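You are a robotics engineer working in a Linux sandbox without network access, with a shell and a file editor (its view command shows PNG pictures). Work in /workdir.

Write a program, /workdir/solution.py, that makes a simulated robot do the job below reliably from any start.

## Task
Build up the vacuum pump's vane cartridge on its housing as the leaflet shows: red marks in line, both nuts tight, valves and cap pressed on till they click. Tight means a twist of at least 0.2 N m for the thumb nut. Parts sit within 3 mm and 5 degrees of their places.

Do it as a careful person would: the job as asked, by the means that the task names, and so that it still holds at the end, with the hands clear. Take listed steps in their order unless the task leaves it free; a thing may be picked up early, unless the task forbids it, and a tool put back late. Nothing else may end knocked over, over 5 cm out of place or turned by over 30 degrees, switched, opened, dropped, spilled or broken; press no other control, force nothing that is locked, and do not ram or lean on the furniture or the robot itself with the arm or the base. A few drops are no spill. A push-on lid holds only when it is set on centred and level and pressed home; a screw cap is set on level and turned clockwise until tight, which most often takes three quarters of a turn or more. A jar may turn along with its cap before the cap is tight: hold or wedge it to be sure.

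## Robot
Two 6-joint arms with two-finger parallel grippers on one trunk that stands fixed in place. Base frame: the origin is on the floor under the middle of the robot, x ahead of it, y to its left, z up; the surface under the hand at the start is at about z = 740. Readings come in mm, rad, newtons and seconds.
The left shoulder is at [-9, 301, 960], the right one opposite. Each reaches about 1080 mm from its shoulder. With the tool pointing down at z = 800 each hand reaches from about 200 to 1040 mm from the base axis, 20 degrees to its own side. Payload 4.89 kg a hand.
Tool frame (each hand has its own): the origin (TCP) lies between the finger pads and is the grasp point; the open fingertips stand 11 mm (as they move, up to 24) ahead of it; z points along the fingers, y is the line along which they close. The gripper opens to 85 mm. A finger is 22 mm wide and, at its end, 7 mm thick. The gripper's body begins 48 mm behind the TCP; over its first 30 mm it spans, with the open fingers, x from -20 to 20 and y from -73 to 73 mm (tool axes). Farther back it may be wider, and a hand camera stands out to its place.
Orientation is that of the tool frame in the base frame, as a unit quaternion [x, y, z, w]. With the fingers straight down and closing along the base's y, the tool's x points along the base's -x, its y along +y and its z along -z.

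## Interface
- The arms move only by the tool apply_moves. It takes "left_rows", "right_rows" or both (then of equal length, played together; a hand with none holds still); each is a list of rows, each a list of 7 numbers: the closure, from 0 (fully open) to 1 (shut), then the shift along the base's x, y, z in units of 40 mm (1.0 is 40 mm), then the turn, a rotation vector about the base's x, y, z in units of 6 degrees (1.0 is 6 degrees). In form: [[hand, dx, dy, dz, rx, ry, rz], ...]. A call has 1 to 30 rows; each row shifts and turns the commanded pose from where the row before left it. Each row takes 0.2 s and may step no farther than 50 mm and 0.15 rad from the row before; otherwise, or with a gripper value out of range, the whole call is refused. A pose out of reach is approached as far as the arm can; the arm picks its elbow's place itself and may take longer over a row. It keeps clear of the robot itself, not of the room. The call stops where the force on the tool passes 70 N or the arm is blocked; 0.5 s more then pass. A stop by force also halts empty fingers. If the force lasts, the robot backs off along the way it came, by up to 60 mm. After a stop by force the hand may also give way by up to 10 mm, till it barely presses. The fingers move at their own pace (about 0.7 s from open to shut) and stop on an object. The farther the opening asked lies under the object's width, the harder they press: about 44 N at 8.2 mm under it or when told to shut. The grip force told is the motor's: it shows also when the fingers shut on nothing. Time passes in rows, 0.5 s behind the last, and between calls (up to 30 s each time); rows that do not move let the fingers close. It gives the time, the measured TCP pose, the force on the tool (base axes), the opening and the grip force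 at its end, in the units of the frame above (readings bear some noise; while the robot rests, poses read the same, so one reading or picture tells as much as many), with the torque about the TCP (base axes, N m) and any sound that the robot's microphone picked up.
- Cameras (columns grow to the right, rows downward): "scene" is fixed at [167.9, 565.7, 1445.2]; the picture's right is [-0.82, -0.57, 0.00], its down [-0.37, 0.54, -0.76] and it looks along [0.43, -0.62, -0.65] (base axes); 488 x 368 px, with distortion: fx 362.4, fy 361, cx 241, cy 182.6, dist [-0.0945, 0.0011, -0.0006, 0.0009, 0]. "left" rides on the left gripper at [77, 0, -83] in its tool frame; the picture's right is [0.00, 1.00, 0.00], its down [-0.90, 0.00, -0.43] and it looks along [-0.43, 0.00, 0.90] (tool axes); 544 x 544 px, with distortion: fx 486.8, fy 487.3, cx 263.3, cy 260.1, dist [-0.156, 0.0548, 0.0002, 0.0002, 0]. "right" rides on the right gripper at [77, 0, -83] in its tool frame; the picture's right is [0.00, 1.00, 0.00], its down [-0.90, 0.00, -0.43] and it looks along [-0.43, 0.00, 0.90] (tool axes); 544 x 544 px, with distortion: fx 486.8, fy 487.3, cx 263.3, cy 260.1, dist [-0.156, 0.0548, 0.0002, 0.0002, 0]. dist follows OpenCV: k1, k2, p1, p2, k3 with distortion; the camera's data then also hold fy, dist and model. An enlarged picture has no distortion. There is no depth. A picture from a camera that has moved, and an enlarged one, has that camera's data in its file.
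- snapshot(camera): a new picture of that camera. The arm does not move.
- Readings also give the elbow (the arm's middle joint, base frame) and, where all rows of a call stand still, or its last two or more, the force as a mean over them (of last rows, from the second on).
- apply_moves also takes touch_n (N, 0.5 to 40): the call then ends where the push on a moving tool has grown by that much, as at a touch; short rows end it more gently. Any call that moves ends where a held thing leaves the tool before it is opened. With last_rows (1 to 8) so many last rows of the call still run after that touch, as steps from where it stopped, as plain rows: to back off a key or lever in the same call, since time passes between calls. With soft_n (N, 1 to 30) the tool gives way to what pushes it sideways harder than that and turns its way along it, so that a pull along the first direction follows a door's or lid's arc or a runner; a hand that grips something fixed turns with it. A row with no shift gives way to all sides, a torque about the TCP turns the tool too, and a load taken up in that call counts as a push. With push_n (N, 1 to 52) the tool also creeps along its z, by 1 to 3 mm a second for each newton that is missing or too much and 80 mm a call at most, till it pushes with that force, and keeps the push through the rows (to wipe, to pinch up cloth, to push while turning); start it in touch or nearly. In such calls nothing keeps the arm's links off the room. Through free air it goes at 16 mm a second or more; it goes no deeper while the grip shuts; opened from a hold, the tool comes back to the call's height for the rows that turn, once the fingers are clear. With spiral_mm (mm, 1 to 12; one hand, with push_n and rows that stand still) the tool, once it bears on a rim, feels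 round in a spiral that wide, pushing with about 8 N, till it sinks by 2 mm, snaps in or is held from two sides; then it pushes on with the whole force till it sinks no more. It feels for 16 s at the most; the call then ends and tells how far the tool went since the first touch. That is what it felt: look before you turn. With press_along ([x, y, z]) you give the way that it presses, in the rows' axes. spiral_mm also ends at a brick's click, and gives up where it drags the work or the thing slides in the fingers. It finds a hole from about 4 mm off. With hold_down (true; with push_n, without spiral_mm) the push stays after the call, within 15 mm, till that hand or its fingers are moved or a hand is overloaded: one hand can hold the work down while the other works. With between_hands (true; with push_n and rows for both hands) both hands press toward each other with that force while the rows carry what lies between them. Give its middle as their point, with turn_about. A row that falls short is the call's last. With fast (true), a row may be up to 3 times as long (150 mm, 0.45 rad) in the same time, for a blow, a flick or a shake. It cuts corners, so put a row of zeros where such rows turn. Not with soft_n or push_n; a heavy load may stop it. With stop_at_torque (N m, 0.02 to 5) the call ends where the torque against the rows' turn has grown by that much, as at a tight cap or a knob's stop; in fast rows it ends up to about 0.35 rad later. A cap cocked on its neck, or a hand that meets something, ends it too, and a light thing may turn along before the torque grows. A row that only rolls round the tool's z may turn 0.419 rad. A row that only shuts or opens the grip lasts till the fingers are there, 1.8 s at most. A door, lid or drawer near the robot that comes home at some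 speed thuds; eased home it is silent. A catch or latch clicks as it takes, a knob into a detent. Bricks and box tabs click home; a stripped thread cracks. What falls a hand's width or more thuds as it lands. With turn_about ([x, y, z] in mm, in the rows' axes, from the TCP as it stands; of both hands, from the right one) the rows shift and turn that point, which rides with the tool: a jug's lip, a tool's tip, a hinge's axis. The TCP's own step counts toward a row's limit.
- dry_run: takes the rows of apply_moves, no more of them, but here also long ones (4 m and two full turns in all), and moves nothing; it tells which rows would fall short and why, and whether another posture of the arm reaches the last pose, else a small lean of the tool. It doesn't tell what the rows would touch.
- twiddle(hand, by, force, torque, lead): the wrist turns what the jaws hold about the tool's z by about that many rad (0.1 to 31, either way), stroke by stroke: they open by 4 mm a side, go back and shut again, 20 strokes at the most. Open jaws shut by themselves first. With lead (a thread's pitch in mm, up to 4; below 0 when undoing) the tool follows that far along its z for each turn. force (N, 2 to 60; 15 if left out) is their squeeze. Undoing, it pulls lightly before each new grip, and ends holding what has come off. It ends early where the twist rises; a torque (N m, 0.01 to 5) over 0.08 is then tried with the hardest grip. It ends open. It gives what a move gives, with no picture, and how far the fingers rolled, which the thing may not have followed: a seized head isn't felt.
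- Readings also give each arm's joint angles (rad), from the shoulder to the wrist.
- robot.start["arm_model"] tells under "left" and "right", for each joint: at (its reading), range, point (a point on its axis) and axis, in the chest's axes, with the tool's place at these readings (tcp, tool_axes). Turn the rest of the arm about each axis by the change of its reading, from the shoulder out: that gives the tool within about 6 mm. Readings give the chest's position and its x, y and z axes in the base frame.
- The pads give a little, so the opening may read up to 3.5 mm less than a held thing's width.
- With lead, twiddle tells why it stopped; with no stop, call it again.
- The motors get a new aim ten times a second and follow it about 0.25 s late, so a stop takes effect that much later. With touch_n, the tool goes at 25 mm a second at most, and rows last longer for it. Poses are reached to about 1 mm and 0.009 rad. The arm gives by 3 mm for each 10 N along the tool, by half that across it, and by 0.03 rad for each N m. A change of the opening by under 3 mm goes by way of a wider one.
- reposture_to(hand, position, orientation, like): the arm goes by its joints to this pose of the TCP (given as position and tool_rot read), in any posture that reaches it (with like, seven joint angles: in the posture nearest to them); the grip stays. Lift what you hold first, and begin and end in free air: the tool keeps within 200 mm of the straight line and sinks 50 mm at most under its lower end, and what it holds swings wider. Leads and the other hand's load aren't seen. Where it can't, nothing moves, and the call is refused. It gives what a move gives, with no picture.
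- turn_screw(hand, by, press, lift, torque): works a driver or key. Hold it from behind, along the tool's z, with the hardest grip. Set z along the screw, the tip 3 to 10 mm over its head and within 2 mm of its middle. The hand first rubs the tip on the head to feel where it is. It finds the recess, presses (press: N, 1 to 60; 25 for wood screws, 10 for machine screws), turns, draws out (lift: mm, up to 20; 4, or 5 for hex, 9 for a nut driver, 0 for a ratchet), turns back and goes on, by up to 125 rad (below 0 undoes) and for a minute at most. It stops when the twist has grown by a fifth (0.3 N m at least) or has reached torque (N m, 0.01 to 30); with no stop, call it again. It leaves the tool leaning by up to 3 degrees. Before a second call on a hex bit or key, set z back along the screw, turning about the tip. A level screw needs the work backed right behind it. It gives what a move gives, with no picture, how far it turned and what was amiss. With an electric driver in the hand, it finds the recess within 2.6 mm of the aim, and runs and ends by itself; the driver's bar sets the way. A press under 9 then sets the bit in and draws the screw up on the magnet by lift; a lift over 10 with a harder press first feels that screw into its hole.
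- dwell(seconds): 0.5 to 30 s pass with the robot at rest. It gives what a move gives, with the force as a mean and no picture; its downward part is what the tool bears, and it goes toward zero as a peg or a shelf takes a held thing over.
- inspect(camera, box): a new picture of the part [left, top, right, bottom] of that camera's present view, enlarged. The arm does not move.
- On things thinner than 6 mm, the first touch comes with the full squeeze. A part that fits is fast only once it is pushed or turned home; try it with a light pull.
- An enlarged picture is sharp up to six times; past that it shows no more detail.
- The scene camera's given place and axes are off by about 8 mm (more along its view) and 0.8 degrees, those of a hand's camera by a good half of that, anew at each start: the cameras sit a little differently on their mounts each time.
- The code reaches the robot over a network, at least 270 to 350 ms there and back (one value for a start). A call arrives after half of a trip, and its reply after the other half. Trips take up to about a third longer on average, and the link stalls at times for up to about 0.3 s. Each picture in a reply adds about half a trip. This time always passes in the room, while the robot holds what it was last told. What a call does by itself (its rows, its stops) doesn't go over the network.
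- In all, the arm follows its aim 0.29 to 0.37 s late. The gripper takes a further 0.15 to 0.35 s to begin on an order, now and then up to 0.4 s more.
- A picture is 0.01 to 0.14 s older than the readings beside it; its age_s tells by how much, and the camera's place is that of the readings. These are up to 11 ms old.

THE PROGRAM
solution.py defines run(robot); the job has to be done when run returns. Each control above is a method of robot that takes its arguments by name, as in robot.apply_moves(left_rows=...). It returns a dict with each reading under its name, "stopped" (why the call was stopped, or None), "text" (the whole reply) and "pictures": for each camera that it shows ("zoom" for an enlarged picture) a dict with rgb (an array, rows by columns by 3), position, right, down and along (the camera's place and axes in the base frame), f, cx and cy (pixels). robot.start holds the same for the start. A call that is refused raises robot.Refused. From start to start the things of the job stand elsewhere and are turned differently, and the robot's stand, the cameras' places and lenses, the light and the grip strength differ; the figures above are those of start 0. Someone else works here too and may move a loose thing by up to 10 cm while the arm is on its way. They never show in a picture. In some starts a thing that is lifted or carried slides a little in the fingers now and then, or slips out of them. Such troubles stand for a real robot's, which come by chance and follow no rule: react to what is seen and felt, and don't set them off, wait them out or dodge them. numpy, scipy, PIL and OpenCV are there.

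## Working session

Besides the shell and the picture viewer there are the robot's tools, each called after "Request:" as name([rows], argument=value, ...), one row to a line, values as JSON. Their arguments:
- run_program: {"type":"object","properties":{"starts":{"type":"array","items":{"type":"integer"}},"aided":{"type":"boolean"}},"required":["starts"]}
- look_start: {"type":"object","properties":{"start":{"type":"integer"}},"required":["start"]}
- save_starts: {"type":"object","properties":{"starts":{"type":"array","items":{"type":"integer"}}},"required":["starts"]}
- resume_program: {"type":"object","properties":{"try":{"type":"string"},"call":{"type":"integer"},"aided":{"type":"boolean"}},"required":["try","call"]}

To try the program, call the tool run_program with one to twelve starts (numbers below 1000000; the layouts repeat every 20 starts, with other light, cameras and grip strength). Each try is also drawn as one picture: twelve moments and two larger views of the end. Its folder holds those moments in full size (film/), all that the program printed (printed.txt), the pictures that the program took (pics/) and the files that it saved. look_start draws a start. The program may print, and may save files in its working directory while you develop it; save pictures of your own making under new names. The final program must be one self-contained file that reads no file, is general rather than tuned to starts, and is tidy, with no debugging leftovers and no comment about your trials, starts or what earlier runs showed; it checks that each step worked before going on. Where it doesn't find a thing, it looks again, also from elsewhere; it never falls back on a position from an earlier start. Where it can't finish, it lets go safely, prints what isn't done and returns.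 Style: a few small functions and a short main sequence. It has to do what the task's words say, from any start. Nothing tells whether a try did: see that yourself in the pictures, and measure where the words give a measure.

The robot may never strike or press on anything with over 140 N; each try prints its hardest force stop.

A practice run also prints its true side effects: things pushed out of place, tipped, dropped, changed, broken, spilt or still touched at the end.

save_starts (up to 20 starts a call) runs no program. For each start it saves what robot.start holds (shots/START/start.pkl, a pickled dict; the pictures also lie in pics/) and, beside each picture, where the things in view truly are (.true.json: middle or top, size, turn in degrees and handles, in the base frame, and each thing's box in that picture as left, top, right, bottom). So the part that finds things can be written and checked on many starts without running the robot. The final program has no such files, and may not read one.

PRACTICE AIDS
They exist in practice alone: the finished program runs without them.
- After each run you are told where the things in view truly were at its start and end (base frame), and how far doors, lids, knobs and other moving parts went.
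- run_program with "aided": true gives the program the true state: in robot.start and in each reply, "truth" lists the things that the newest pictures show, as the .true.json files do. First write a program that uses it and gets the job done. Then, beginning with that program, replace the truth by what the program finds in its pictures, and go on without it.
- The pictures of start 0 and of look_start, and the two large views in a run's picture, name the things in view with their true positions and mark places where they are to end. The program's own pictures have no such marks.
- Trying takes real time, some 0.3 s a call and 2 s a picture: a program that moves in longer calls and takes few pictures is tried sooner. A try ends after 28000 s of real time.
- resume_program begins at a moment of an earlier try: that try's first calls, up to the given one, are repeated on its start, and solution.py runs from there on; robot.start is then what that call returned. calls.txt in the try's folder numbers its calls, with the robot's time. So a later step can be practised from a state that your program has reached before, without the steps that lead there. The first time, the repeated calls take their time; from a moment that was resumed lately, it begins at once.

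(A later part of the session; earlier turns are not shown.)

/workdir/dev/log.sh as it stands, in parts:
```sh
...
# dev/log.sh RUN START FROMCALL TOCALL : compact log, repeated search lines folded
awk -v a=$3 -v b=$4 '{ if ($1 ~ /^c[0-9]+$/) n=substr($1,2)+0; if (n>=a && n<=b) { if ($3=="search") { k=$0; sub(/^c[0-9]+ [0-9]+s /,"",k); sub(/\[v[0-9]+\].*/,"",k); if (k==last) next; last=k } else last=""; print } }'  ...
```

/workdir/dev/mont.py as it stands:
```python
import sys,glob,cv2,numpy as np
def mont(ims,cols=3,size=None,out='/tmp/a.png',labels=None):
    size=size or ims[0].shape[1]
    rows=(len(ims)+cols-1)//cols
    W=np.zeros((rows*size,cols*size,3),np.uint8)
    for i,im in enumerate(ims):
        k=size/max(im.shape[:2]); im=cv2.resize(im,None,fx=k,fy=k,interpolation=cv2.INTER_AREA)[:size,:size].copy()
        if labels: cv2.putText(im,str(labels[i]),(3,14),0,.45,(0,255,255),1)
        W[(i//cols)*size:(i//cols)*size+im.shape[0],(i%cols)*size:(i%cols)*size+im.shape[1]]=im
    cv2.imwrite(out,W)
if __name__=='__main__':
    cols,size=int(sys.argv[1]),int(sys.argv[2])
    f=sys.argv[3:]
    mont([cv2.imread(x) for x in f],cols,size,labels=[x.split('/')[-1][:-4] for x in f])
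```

```bash
cd /workdir && awk '/== step 8/{f=1} f' runs/019_start173/printed.txt | grep -v "colour\|postures" | sed -e 's/array//g; s/np.float64//g; s/  */ /g' | awk '{k=$0; sub(/^c[0-9]+ [0-9]+s /,"",k); sub(/\[v[0-9]+\].*/,"",k); gsub(/ \[\] *$/,"",k); gsub(/ *$/,"",k); if (k!=last) print; last=k}' | head -60 | cut -c1-190
```

```text
c210 486s == step 8 short vane 
c217 504s examined short vane [700.69 12.75 747.76] 8 15.60 [701.26 14.64 747.76] 0 1.00 [e217] T:[]
c217 504s plan (6.25, 1.95, 0.5, 15.6) [701.26 14.64 739.96] -9.61 right plain ((0.0), (-120.0)) 
c219 526s look short vane 15.60 right [701.26 14.64 739.96] [ 0.11 -1.23 0. ] 0.70 [v17]
c223 533s gripped 12.70 free 0 room 4.06 grip [-7.33 -0. 33.01] 12 25.50 slip [ 0.32 -0.16 -0.51] 
c224 540s ! apply_moves stopped in row 27 (right hand): the held thing left the tool; the commanded pose is now the measured one [('heard', 'thud')] 
the short vane has left the fingers
c224 540s recover [583.3 -63.9 916.1] 2.70 
c228 545s search short vane [((6.25, 1.95, 0.5, 15.6), ([ 499., -404., 740.]), 0.62)] [] [v18]
c231 552s search short vane [((6.25, 1.95, 0.5, 15.6), ([ 499., -404., 740.]), 0.62)] [[790.0, -16.0, 745.0]] [v20]
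c238 567s examined short vane [789.72 -16.08 744.96] 11.12 10 [788.97 -21.14 744.96] 0 1.12 [e238] T:[]
c240 581s search short vane [((6.25, 1.95, 0.5, 15.6), ([ 499., -404., 740.]), 0.62)] [[699.0, -128.0, 745.0]] [v21]
c242 581s search short vane [((6.25, 1.95, 0.5, 15.6), ([ 499., -404., 740.]), 0.62)] [v22]
c244 592s search short vane [((6.25, 1.95, 0.5, 15.6), ([ 499., -404., 740.]), 0.62)] [[579.0, -295.0, 745.0]] [v23]
c251 606s examined short vane [ 579.62 -295.96 744.96] 11.12 3.90 [ 578.12 -301.57 741.91] 0 1.08 [e251] T:[]
c257 632s examined short vane [ 578.12 -301.57 741.91] 8 3.90 [ 578.26 -301.65 741.91] 0 1.08 [e257] T:[]
c257 632s plan (7.8, 6.25, 0.5, 3.9) [ 578.26 -301.65 739.96] 4.40 right turn ((0.0), (-120.0)) 
c261 654s gripped 2.10 free 0 room 3.60 grip [-8.2 0. 28.72] 55 25.50 slip [ 0.54 -0.41 0.14] 
the fingers missed the short vane
c261 654s recover [ 597.5 -299.7 762.9] 2.10 
c265 662s search short vane [((6.25, 1.95, 0.5, 15.6), ([ 499., -404., 740.]), 0.63)] [[573.0, -301.0, 745.0]] [v24]
c272 677s examined short vane [ 572.98 -300.52 744.96] 11.12 3.90 [ 574.33 -300.26 741.91] 0 1.06 [e272] T:[]
c278 704s examined short vane [ 574.33 -300.26 741.91] 8 3.90 [ 574.13 -300.19 741.91] 0 0.99 [e278] T:[]
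c278 704s plan (7.8, 6.25, 0.5, 3.9) [ 574.13 -300.19 739.96] 29.94 right turn ((0.0), (-120.0)) 
c283 732s gripped 12.80 free 0 room 6.00 grip [-8.2 0. 28.72] 55 25.50 slip [ 0.43 1.29 -0.12] 
c284 734s ! apply_moves stopped in row 6 (right hand): the held thing left the tool; the commanded pose is now the measured one [('heard', 'thud')] 
the short vane has left the fingers
c284 734s recover [ 556.4 -307.4 901.8] 3.20 
c288 744s search short vane [((6.25, 1.95, 0.5, 15.6), ([ 500., -404., 740.]), 0.62)] [[699.0, -326.0, 745.0]] [v25]
c295 759s examined short vane [ 699.56 -326.53 744.96] 11.12 3.90 [ 703.59 -330.43 741.91] 0 0.91 [e295] T:[]
c301 785s examined short vane [ 703.59 -330.43 741.91] 8 3.90 [ 703.24 -330.5 741.91] 0 0.90 [e301] T:[]
c301 785s plan (7.8, 6.25, 0.5, 3.9) [ 703.24 -330.5 739.96] 83.60 right None None 
there is no room to take the short vane
c301 785s recover [ 702.6 -352.5 905.8] 85.30 
c305 822s search short vane [((6.25, 1.95, 0.5, 15.6), ([ 500., -404., 740.]), 0.62)] [[702.0, -328.0, 745.0], [642.0, -389.0, 745.0], [722.0, -338.0, 745.0]] [v26]
c314 839s examined short vane [ 702.87 -328.43 744.96] 11.12 3.90 [ 703.79 -330.25 741.91] 0 0.87 [e314] T:[]
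c320 865s examined short vane [ 703.79 -330.25 741.91] 8 3.90 [ 703.6 -330.29 741.91] 0 0.91 [e320] T:[]
c320 865s plan (7.8, 6.25, 0.5, 3.9) [ 703.6 -330.29 739.96] -96.94 right None None 
there is no room to take the short vane
c320 865s recover [ 703.6 -351.9 906.1] 85.30 
c324 902s search short vane [((6.25, 1.95, 0.5, 15.6), ([ 500., -404., 740.]), 0.62)] [[641.0, -389.0, 745.0]] [v27]
c327 906s search short vane [((6.25, 1.95, 0.5, 15.6), ([ 500., -404., 740.]), 0.62)] [] [v28]
c329 912s search short vane [((6.25, 1.95, 0.5, 15.6), ([ 500., -404., 740.]), 0.62)] [[772.0, -126.0, 745.0], [724.0, -340.0, 745.0], [692.0, -359.0, 745.0], [646.0, -389.0, 745.0]] [v29]
c339 931s examined short vane [ 772.84 -125.76 744.96] 11.12 10 [ 773.01 -124.75 744.96] 0 1.11 [e339] T:[]
c341 949s search short vane [((6.25, 1.95, 0.5, 15.6), ([ 500., -404., 740.]), 0.62)] [] [v30]
c347 963s search short vane [((6.25, 1.95, 0.5, 15.6), ([ 500., -404., 740.]), 0.62)] [[725.0, -129.0, 745.0], [789.0, -22.0, 745.0]] [v34]
c355 981s examined short vane [788.9 -21.84 744.96] 11.12 10 [789.2 -21.04 744.96] 0 1.12 [e355] T:[]
c357 1000s search short vane [((6.25, 1.95, 0.5, 15.6), ([ 500., -404., 740.]), 0.62)] [] [v35]
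c364 1017s search short vane [((6.25, 1.95, 0.5, 15.6), ([ 499., -404., 740.]), 0.89)] [] [v40]
c366 1022s search short vane [((6.25, 1.95, 0.5, 15.6), ([ 499., -404., 740.]), 0.75), ((6.25, 1.95, 0.5, 15.6), ([ 565., -261., 740.]), 0.6)] [] [v41]
c372 1035s examined short vane [ 499.18 -404.14 747.76] 8 15.60 [ 499.31 -403.79 747.76] 0 0.89 [e372] T:[]
c372 1035s plan (6.25, 1.95, 0.5, 15.6) [ 499.31 -403.79 739.96] 160.99 right plain direct 
c374 1054s look short vane 15.60 right [ 499.31 -403.79 739.96] [ 0.46 -0.22 0. ] 0.86 [v42]
c378 1061s gripped 3.90 free 0 room 6.00 grip [-5. -0. 31.11] 0 16.90 slip [ 0.02 -0.01 -0.57] 
c383 1073s off by [ 0.21 0.32 -0.11] [0.08 0.08 0.12] 
c384 1075s lowered -0.64 
c388 1082s check short vane True [ 0.36 0.12 -0.24] 0.91 0.76 [v43]
c388 1082s slot -1.96 -0.03 
c388 1082s slot -2.06 -0.03 
c388 1082s rotor [ 0.33 -0.09] 1.60 
```

```bash
cd /workdir && cat > dev/lg.sh <<'EOF'
#!/bin/sh
# dev/lg.sh RUN START FROMSTEP TOSTEP [width]: compact log by steps
awk "/== step $3 /{f=1} /== step $4 /{f=0} f" runs/$1_start$2/printed.txt | grep -v "colour\|postures\| rotor \[" | sed -e 's/array//g; s/np.float64//g; s/  */ /g; s/ T:\[\]//' | awk '{k=$0; sub(/^c[0-9]+ [0-9]+s /,"",k); sub(/\[v[0-9]+\].*/,"",k); gsub(/ \[\] *$/,"",k); gsub(/ *$/,"",k); if (k!=last) print; last=k}' | cut -c1-${5:-170}
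EOF
chmod +x dev/lg.sh; dev/lg.sh 019 161 11 13 150 | grep -v search | head -110
```

```text
c421 1143s == step 11 dowel pin 
c423 1147s plan (2.5, 2.5, 2.5, 84.0) [ 763.71 -223.53 751.97] -89.95 right plain direct 
c425 1150s look dowel pin 84.00 right [ 763.71 -223.53 751.97] [ 0.36 -0.01 0. ] 0.52 [v28]
c429 1156s gripped 4.70 free 0 room 6.00 grip [ 0. -0. 99.05] 0 18.00 slip [ 0.66 -0.33 -0.02] 
c431 1160s in hand 4.70 [-0.83 0.45 -0.07] [-0.36 -0.46 -0. ] 0.51 [v29]
c433 1164s off by [ 0.47 -0.19 -0.52] [-0.35 -0.1 0.19] 
c434 1170s lowered 11.28 
c435 1177s wiggled [-0.21 0.02 0.18] [-0.15 0.05 0.19] 
c439 1184s check dowel pin True [-0.3 -0.01 0.16] 0.00 0.31 [v30]
c439 1184s hole -1.00317 
c451 1217s examined dowel pin [ 763.71 -223.53 793.97] 29.00 5.00 [ 777.33 -226.87 756.25] 1 0.00 [e451]
c460 1246s examined dowel pin [ 763.71 -223.53 793.97] 29.00 5.00 [ 777.67 -226.66 755.55] 0 0.00 [e460]
c541 1565s plan (2.5, 2.5, 2.5, 84.0) [ 763.77 -295.53 751.97] -89.95 right plain direct 
c543 1568s look dowel pin 84.00 right [ 763.77 -295.53 751.97] [ 0.83 -0.39 0. ] 0.59 [v83]
c547 1575s gripped 5.30 free 0 room 6.00 grip [ 0. -0. 99.05] 0 18.00 slip [ 0.2 -0.81 0.08] 
c549 1579s in hand 5.30 [ 0.67 -0.43 0.03] [0.58 0.45 0. ] 0.58 [v84]
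c550 1582s stopped before gate 7.77 
c551 1584s lowered 84.37 
c552 1590s wiggled [ 0.12 -0.7 84.47] [-0.22 -0.5 0.05] 
c553 1597s wiggled [ 0.42 0.2 84.27] [-0.24 -0.39 -0.06] 
c554 1604s wiggled [-0.48 0.1 83.87] [-0.26 -0.28 -0.06] 
c557 1607s in hand 5.30 [ 0.16 0.05 -0.13] [-0.01 0.3 0. ] 0.57 [v85]
c558 1610s stopped before gate 7.40 
c559 1612s lowered 84.10 
c560 1619s wiggled [-1.94 -0.15 84. ] [0.1 0.09 0.05] 
c561 1625s wiggled [ 0.66 0.05 83.9 ] [-0.11 -0.06 0.18] 
c562 1632s wiggled [ 0.16 0.35 83.5 ] [-0.11 -0.06 0.18] 
c565 1635s in hand 5.30 [-1.28 0.16 -0.2 ] [-0.09 -0.61 0. ] 0.57 [v86]
c566 1638s stopped before gate 6.91 
c567 1640s lowered 83.61 
c568 1647s wiggled [-0.13 -0.37 83.51] [-0.12 -0.19 -0.06] 
c569 1654s wiggled [-0.13 0.23 83.61] [-0.12 -0.19 -0.06] 
c570 1660s wiggled [ 0.07 0.73 83.21] [-0.1 -0.3 -0.07] 
the dowel pin will not go into its place
c571 1662s recover [694.6 -35.4 976.7] 5.30 
c573 1666s ! apply_moves stopped in row 8 (right hand): the held thing left the tool; the commanded pose is now the measured one [('heard', 'thud')] 
the dowel pin has left the fingers
c573 1666s recover [ 764.3 -221.8 979.2] 0.20 
c585 1686s examined dowel pin [ 813.86 -216.19 744.57] 29.00 5.00 [ 817.63 -220.77 742.07] 0 0.92 [e585]
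c591 1713s examined dowel pin [ 763.77 -295.53 793.97] 29.00 5.00 [ 777.31 -292.92 762.89] 11 0.00 [e591]
c600 1741s examined dowel pin [ 763.77 -295.53 793.97] 29.00 5.00 [ 777.44 -292.28 756.12] 0 0.00 [e600]
c614 1785s examined dowel pin [ 814.47 -216.16 744.57] 29.00 5.00 [ 817.58 -220.85 742.07] 0 0.91 [e614]
c620 1808s examined dowel pin [ 814.4 -216.15 744.57] 29.00 5.00 [ 842.77 -220.62 745.63] 1 0.59 [e620]
c626 1834s examined dowel pin [ 817.58 -220.85 742.07] 8 5.00 [ 817.47 -220.83 742.07] 0 0.93 [e626]
c626 1834s plan (42.0, 2.5, 0.5, 5.0) [ 817.47 -220.83 739.57] 121.53 right plain ((60.0), (-165.0)) 
c631 1863s gripped 4.70 free 10 room 3.28 grip [-24. 0. 24.35] 0 13.00 slip [-0.16 -0.91 0.18] 
c634 1875s lowered -0.38 
c642 1895s examined dowel pin [ 551.03 -119.93 742.07] 8 5.00 [ 553.47 -120.04 742.07] 0 0.92 [e642]
c642 1895s plan (42.0, 2.5, 0.5, 5.0) [ 553.47 -120.04 739.57] 90.36 right turn direct 
c646 1913s gripped 4.80 free 0 room 6.00 grip [-17.54 0. 50.15] 42 18.00 slip [ 0.16 -0.41 0.4 ] 
c649 1924s in hand 4.80 [-2.08 -0.78 -1.59] [ 0.86 -1.61 0.31] 0.38 [v95]
c650 1927s stopped before gate 8.09 
c651 1928s lowered 74.72 
c652 1935s wiggled [-0.05 -0.13 74.22] [ 0.26 0.01 -0.35] 
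c653 1942s wiggled [ 0.25 -0.23 73.92] [ 0.3 -0.02 -0.26] 
c654 1949s wiggled [-0.35 0.37 73.52] [ 0.3 -0.02 -0.26] 
c657 1952s in hand 4.80 [-2.04 -1.43 -1.68] [ 1.43 -1.74 0.42] 0.32 [v96]
c658 1955s stopped before gate 7.19 
c659 1957s lowered 73.82 
c660 1964s wiggled [-0.75 -0.13 73.42] [ 0.37 -0.05 0.27] 
c661 1970s wiggled [ 0.65 -0.03 73.22] [ 0.33 -0.02 0.18] 
c662 1977s wiggled [-0.15 -0.03 73.02] [ 0.33 -0.02 0.18] 
c665 1980s in hand 4.80 [-1.94 -1.46 -1.59] [ 1.57 -1.64 0.53] 0.37 [v97]
c666 1984s stopped before gate 6.59 
c667 1985s lowered 73.12 
c668 1992s wiggled [-0.55 -0.23 73.02] [-0.06 0.19 -0.32] 
c669 1999s wiggled [ 0.35 -0.03 72.82] [-0.06 0.19 -0.32] 
c670 2006s wiggled [ 0.55 0.07 72.42] [-0.06 0.19 -0.32] 
the dowel pin will not go into its place
c671 2007s recover [708.9 -55.4 971. ] 4.80 
c674 2014s in hand 4.80 [-3.33 -1.67 -2.85] [ 1.82 -2.96 0.69] 0.41 [v98]
c679 2025s off by [-0.22 0.41 0.82] [ 0.05 -0.07 0.07] 
c680 2027s lowered 25.12 
c681 2034s wiggled [ 0.09 0.15 25.02] [ 0.2 0.15 -0.07] 
c682 2041s wiggled [ 0.49 -0.25 24.82] [ 0.19 -0.01 0.04] 
c683 2048s wiggled [-0.21 0.15 24.02] [0.14 0.17 0.07] 
c686 2051s in hand 4.80 [ 1.2 -0.06 1.1 ] [0.16 1.17 0.08] 0.54 [v99]
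c689 2059s off by [-0.03 -0.4 0.2 ] [-0.09 -0.16 0.2 ] 
c690 2062s lowered -1.63 
c694 2070s plan (2.5, 2.5, 2.5, 84.0) [ 763.71 -223.53 751.97] 140.09 right plain direct 
c696 2074s look dowel pin 84.00 right [ 763.71 -223.53 751.97] [1.01 0.42 0. ] 0.53 [v100]
c699 2079s gripped 4.90 free 0 room 6.00 grip [ 0. -0. 99.05] 0 18.00 slip [-0.77 0.4 0.49] 
c701 2082s in hand 4.90 [1.3 0.01 0.02] [ 0.26 0.92 -0.01] 0.58 [v101]
c702 2086s stopped before gate 7.99 
c703 2087s lowered 84.69 
c704 2094s wiggled [ 0.68 -0.13 84.59] [ 0.25 -0.02 -0.12] 
c705 2101s wiggled [-0.92 0.07 84.39] [ 0.22 0.09 -0.12] 
c706 2108s wiggled [ 1.08 0.37 84.19] [ 0.22 0.09 -0.12] 
c709 2110s in hand 4.90 [ 0.32 -0.3 -0.09] [ 0.29 0.39 -0. ] 0.56 [v102]
c710 2114s stopped before gate 7.28 
c711 2115s lowered 84.08 
c712 2122s wiggled [-0.49 -0.9 83.98] [ 0.03 -0.22 -0.13] 
c713 2129s wiggled [ 0.01 0.2 83.88] [ 0.01 -0.11 -0.13] 
c714 2136s wiggled [ 0.61 0.6 83.78] [-0.02 0.01 -0.13] 
c717 2139s in hand 4.90 [-1.39 -0.05 -0.05] [-0.05 -0.94 0. ] 0.55 [v103]
c718 2142s stopped before gate 6.92 
c719 2144s lowered 83.72 
c720 2150s wiggled [-0.85 0.38 83.42] [ 0.02 -0.09 -0.02] 
c721 2157s wiggled [ 0.25 -0.22 83.32] [ 0.02 -0.09 -0.02] 
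c722 2164s wiggled [ 0.45 0.18 83.12] [ 0.02 -0.09 -0.02] 
the dowel pin will not go into its place
c723 2166s recover [695.3 -33.6 977.5] 4.90 
c726 2170s in hand 4.90 [ 0.08 -0.26 -0.14] [0.2 0.29 0. ] 0.45 [v104]
c729 2178s off by [-0.06 -0.56 -0.22] [-0.03 -0.29 0.18] 
c730 2181s lowered -1.33 
c734 2187s plan (2.5, 2.5, 2.5, 84.0) [ 763.71 -223.53 751.97] 140.09 right plain direct 
c736 2190s look dowel pin 84.00 right [ 763.71 -223.53 751.97] [-1.41 0.17 0. ] 0.59 [v105]
c739 2196s gripped 4.80 free 0 room 6.00 grip [ 0. -0. 99.05] 0 18.00 slip [-0.1 1.52 -0.81] 
c741 2199s in hand 4.80 [-2.61 0.83 -0.25] [-0.34 -1.49 -0. ] 0.60 [v106]
c744 2205s off by [-0.21 -0.43 0.1 ] [-0.36 -0.08 0.21] 
```

```bash
cd /workdir && dev/lg.sh 019 160 7 8 150 | head -60;  dev/lg.sh 019 169 10 11 150 | head -12; dev/lg.sh 019 178 8 10 150 | head -12
```

```text
c185 431s == step 7 short stator 
c187 436s plan (48.0, 29.0, 11.0, 16.0) [568.37 301.42 739.35] -32.39 left plain direct 
c189 439s look short stator 16.00 left [568.37 301.42 739.35] [ 0.2 -0.25 0. ] 0.62 [v15]
c193 446s gripped 58.10 free 0 room 6.00 grip [ 0. 0. 22.68] 0 71.00 slip [-0.87 -0.34 0.61] 
c195 452s off by [ 0.28 -0.08 0.2 ] [ 0.24 -0.08 -0.23] 
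c196 453s lowered 52.60 
c197 460s wiggled [-0.65 -0.08 52.5 ] [ 0.16 -0. -0.23] 
c198 467s wiggled [ 0.55 -0.48 52.2 ] [ 0.24 0.08 -0.23] 
c199 474s wiggled [-0.35 0.42 51.9 ] [-0. -0.16 -0.07] 
c203 479s off by [ 0.39 -0.31 0.2 ] [-0.08 0.41 -0.07] 
c204 481s lowered 52.00 
c205 488s wiggled [-0.35 0.62 52. ] [-0.08 0.41 -0.07] 
c206 494s wiggled [ 0.25 -0.58 51.7 ] [ 0. 0.32 -0.07] 
c207 501s wiggled [-0.45 0.62 51.5 ] [ 0. 0.16 -0.07] 
c214 510s off by [ 0.03 -0.45 -0.7 ] [0.08 0.08 0.42] 
c215 512s lowered 51.80 
c216 518s wiggled [-0.35 0.22 51.7 ] [0.16 0.16 0.42] 
c217 525s wiggled [ 0.65 -0.78 51.3 ] [-0.08 -0.08 0.01] 
c218 532s wiggled [-0.75 0.42 51.3 ] [-0.08 -0.24 0.25] 
the short stator will not go into its place
c219 534s recover [718.7 -57.9 904.4] 58.10 
c223 543s lowered -0.50 
c231 559s examined short stator [614.53 120.18 747.35] 8 16.00 [617.31 121.74 747.35] 0 0.69 [e231]
c231 559s plan (48.0, 29.0, 11.0, 16.0) [617.31 121.74 739.35] -19.75 left plain direct 
c233 568s look short stator 16.00 left [617.31 121.74 739.35] [-0.4 -0.3 0. ] 0.59 [v16]
c237 575s gripped 57.90 free 0 room 6.00 grip [ 0. 0. 22.68] 0 71.00 slip [-0.41 -0.39 0.71] 
c242 584s off by [-0.21 0.38 0.6 ] [ 0. 0.16 -0.07] 
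c243 586s lowered 52.40 
c244 593s wiggled [-0.15 -1.02 52.2 ] [ 0. 0.16 -0.07] 
c245 599s wiggled [ 0.35 -0.22 52.1 ] [ 0.24 0.24 -0.23] 
c246 606s wiggled [-0.45 0.78 52. ] [ 0.41 -0.08 -0.23] 
c252 614s off by [-0.08 0.05 1. ] [-0.32 0.32 0.25] 
c253 616s lowered 52.00 
c254 623s wiggled [-1.15 0.18 51.9 ] [-0.16 0.16 0.42] 
c255 629s wiggled [-0.05 -0.12 51.7 ] [-0.24 0.41 0.01] 
c256 636s wiggled [ 0.15 -0.32 51.5 ] [-0.32 0.16 0.25] 
c260 642s off by [-0.28 0.12 -0.4 ] [0.08 0.08 0.25] 
c261 643s lowered 51.50 
c262 650s wiggled [-1.25 0.18 51.3 ] [0.08 0.08 0.25] 
c263 657s wiggled [ 0.85 -0.32 51.1 ] [0.16 0.32 0.25] 
c264 663s wiggled [-0.55 0.28 50.9 ] [ 0.16 -0. 0.09] 
the short stator will not go into its place
c265 665s recover [718.8 -58.8 904.4] 57.90 
c269 675s lowered -1.40 
c277 691s examined short stator [614.53 120.18 747.35] 8 16.00 [613.77 123.65 747.35] 0 0.68 [e277]
c277 691s plan (48.0, 29.0, 11.0, 16.0) [613.77 123.65 739.35] -19.76 left plain direct 
c279 700s look short stator 16.00 left [613.77 123.65 739.35] [0.55 0.72 0. ] 0.00 [v17]
c285 714s examined short stator [613.77 123.65 747.35] 16 16.00 [568.36 16.17 753.19] 10 0.00 [e285]
the short stator is not where it seemed to be
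c285 714s recover [613.9 101.5 905.3] 85.40 
c289 723s search short stator [((48.0, 29.0, 11.0, 16.0), ([571., 33., 739.]), 0.86)] [] [v18]
c296 741s examined short stator [570.61 33.38 747.35] 8 16.00 [567.39 33.66 747.35] 0 0.82 [e296]
c296 741s plan (48.0, 29.0, 11.0, 16.0) [567.39 33.66 739.35] -27.90 right plain direct 
c298 750s look short stator 16.00 right [567.39 33.66 739.35] [0.12 0.01 0. ] 0.64 [v19]
c301 756s gripped 57.90 free 0 room 6.00 grip [ 0. 0. 22.68] 0 71.00 slip [-0.84 -0.68 0.57] 
c305 764s off by [-0.37 0.03 -0.11] [ 0.24 -0.08 -0.36] 
c306 766s lowered 52.80 
c307 772s wiggled [-0.1 0.03 23.3 ] [-0.08 0.08 -0.12] 
c308 779s wiggled [0.2 0.03 0.2 ] [ 0.08 0.08 -0.12] 
c312 788s check short stator True [-0.18 0.04 0.73] -0.08 0.80 [v20]
c247 583s == step 10 end cover 
c249 587s plan (48.0, 29.0, 11.0, 12.0) [ 484.17 -187.44 739.48] -23.81 right plain direct 
c251 589s look end cover 12.00 right [ 484.17 -187.44 739.48] [ 0.29 -0.02 0. ] 0.67 [v22]
c254 595s gripped 48.10 free 0 room 6.00 grip [ 0. 0. 21.68] 0 71.00 slip [-0.04 -0.42 1.55] 
the fingers missed the end cover
c254 595s recover [ 484.7 -187. 762.7] 48.10 
c258 600s search end cover [((48.0, 29.0, 11.0, 12.0), ([493., -93., 739.]), 0.88)] [] [v23]
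c264 614s examined end cover [492.91 -92.93 745.48] 8 12.00 [493.26 -92.57 745.48] 0 0.88 [e264]
c264 614s plan (48.0, 29.0, 11.0, 12.0) [493.26 -92.57 739.48] -20.71 right plain direct 
c266 622s look end cover 12.00 right [493.26 -92.57 739.48] [ 0.19 -0.19 0. ] 0.71 [v24]
c269 628s gripped 58.10 free 0 room 6.00 grip [ 0. 0. 21.68] 0 71.00 slip [ 0.73 -1.01 -0.25] 
c272 635s off by [ 0.4 -0.1 0.69] [-0.16 -0.16 -0.36] 
c215 531s == step 8 short vane 
c217 534s plan (6.25, 1.95, 0.5, 15.6) [ 517.32 -194.14 739.65] -5.23 right plain direct 
c219 538s look short vane 15.60 right [ 517.32 -194.14 739.65] [-0.03 0.25 0. ] 0.85 [v19]
c222 543s gripped 4.10 free 0 room 6.00 grip [ 4. 0. 31.11] 0 16.90 slip [ 0.25 -0.05 -0.06] 
c225 552s off by [-0.15 -0.24 0.12] [-0.24 0.41 0.13] 
c226 554s lowered -0.33 
c230 563s check short vane True [0.24 0.07 1.33] -0.11 0.56 [v20]
c230 563s slot -1.97 -0.05 
c230 563s slot -1.95 -0.04 
c230 563s == step 9 short vane 
c236 576s examined short vane [ 682.11 -118.86 759.45] 8 15.60 [ 682.44 -119.15 759.45] 0 0.80 [e236]
c236 576s plan (6.25, 1.95, 0.5, 15.6) [ 682.44 -119.15 751.65] 117.86 right plain ((0.0), (-120.0)) 
```

```bash
cd /workdir && export OMP_NUM_THREADS=1 OPENBLAS_NUM_THREADS=1; head -2 runs/019_start160/printed.txt | cut -c1-150; dev/lg.sh 019 160 0 7 130 | grep -v "off by" | grep -A6 "left"| grep -v "plan\|^--" | head -50;  grep -h " hole " runs/019_*/printed.txt | awk '{printf "%s:%.2f ", $1, $4}'; python3 dev/mont.py 2 500 runs/019_start161/v030.jpg runs/019_start160/v015.jpg runs/019_start160/v016.jpg runs/019_start160/v019.jpg
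```

```text
c27 45s right housing [715.9  -60.07 779.35] -90.04 0.69 
c48 82s left housing [719.24 -59.99 781.11] -90.09 0.70 
c91 206s look tall stator 24.00 left [536.45 111.52 739.35] [-0.04 -0.03 0. ] 0.48 [v5]
c95 213s gripped 58.00 free 0 room 6.00 grip [ 0. 0. 27.68] 0 71.00 slip [ 0.19 -0.45 -0.49] 
c98 220s lowered 86.50 
c99 227s wiggled [-2.44 0.08 83.7 ] [-0.16 0.32 0.09] 
c100 233s wiggled [-2.54 -0.12 72. ] [0. 0.65 0.09] 
c101 240s wiggled [-2.24 -0.42 69.6 ] [0.16 0.97 0.09] 
c105 248s check tall stator False [ 0.01 -0.31 0.74] -0.07 0.68 [v6]
c174 404s look short rotor 15.80 left [662.97 209.29 739.35] [-0.2 0.2 0. ] 0.65 [v13]
c177 409s gripped 34.80 free 0 room 6.00 grip [ 0. -0. 26.93] 0 48.40 slip [-0.03 -0.51 -1.54] 
c179 415s stopped before gate 4.00 
c180 417s lowered 19.30 
c181 424s wiggled [-0.42 -1.73 0. ] [0. 0. 0.06] 
c185 431s check short rotor True [-0.44 -0.75 2.14] 0.17 0.87 [v14]
c401:-0.73 c419:-0.33 c439:-1.00 c912:-0.49 c948:-0.17 c306:-0.63 c306:-0.63 c322:-0.31 c322:-0.31 c302:-0.34 c302:-0.34 c318:-0.26 c318:-0.19 c318:-0.19 c337:-0.35 c270:-0.40 c286:-0.18 c296:-0.40 c314:-0.13 c307:-0.41 c307:-0.41 c326:-0.28 c284:-0.53 c302:-0.16 c313:-0.53 c313:-0.53 c329:-0.28 c349:-0.76 c366:-0.56 
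```

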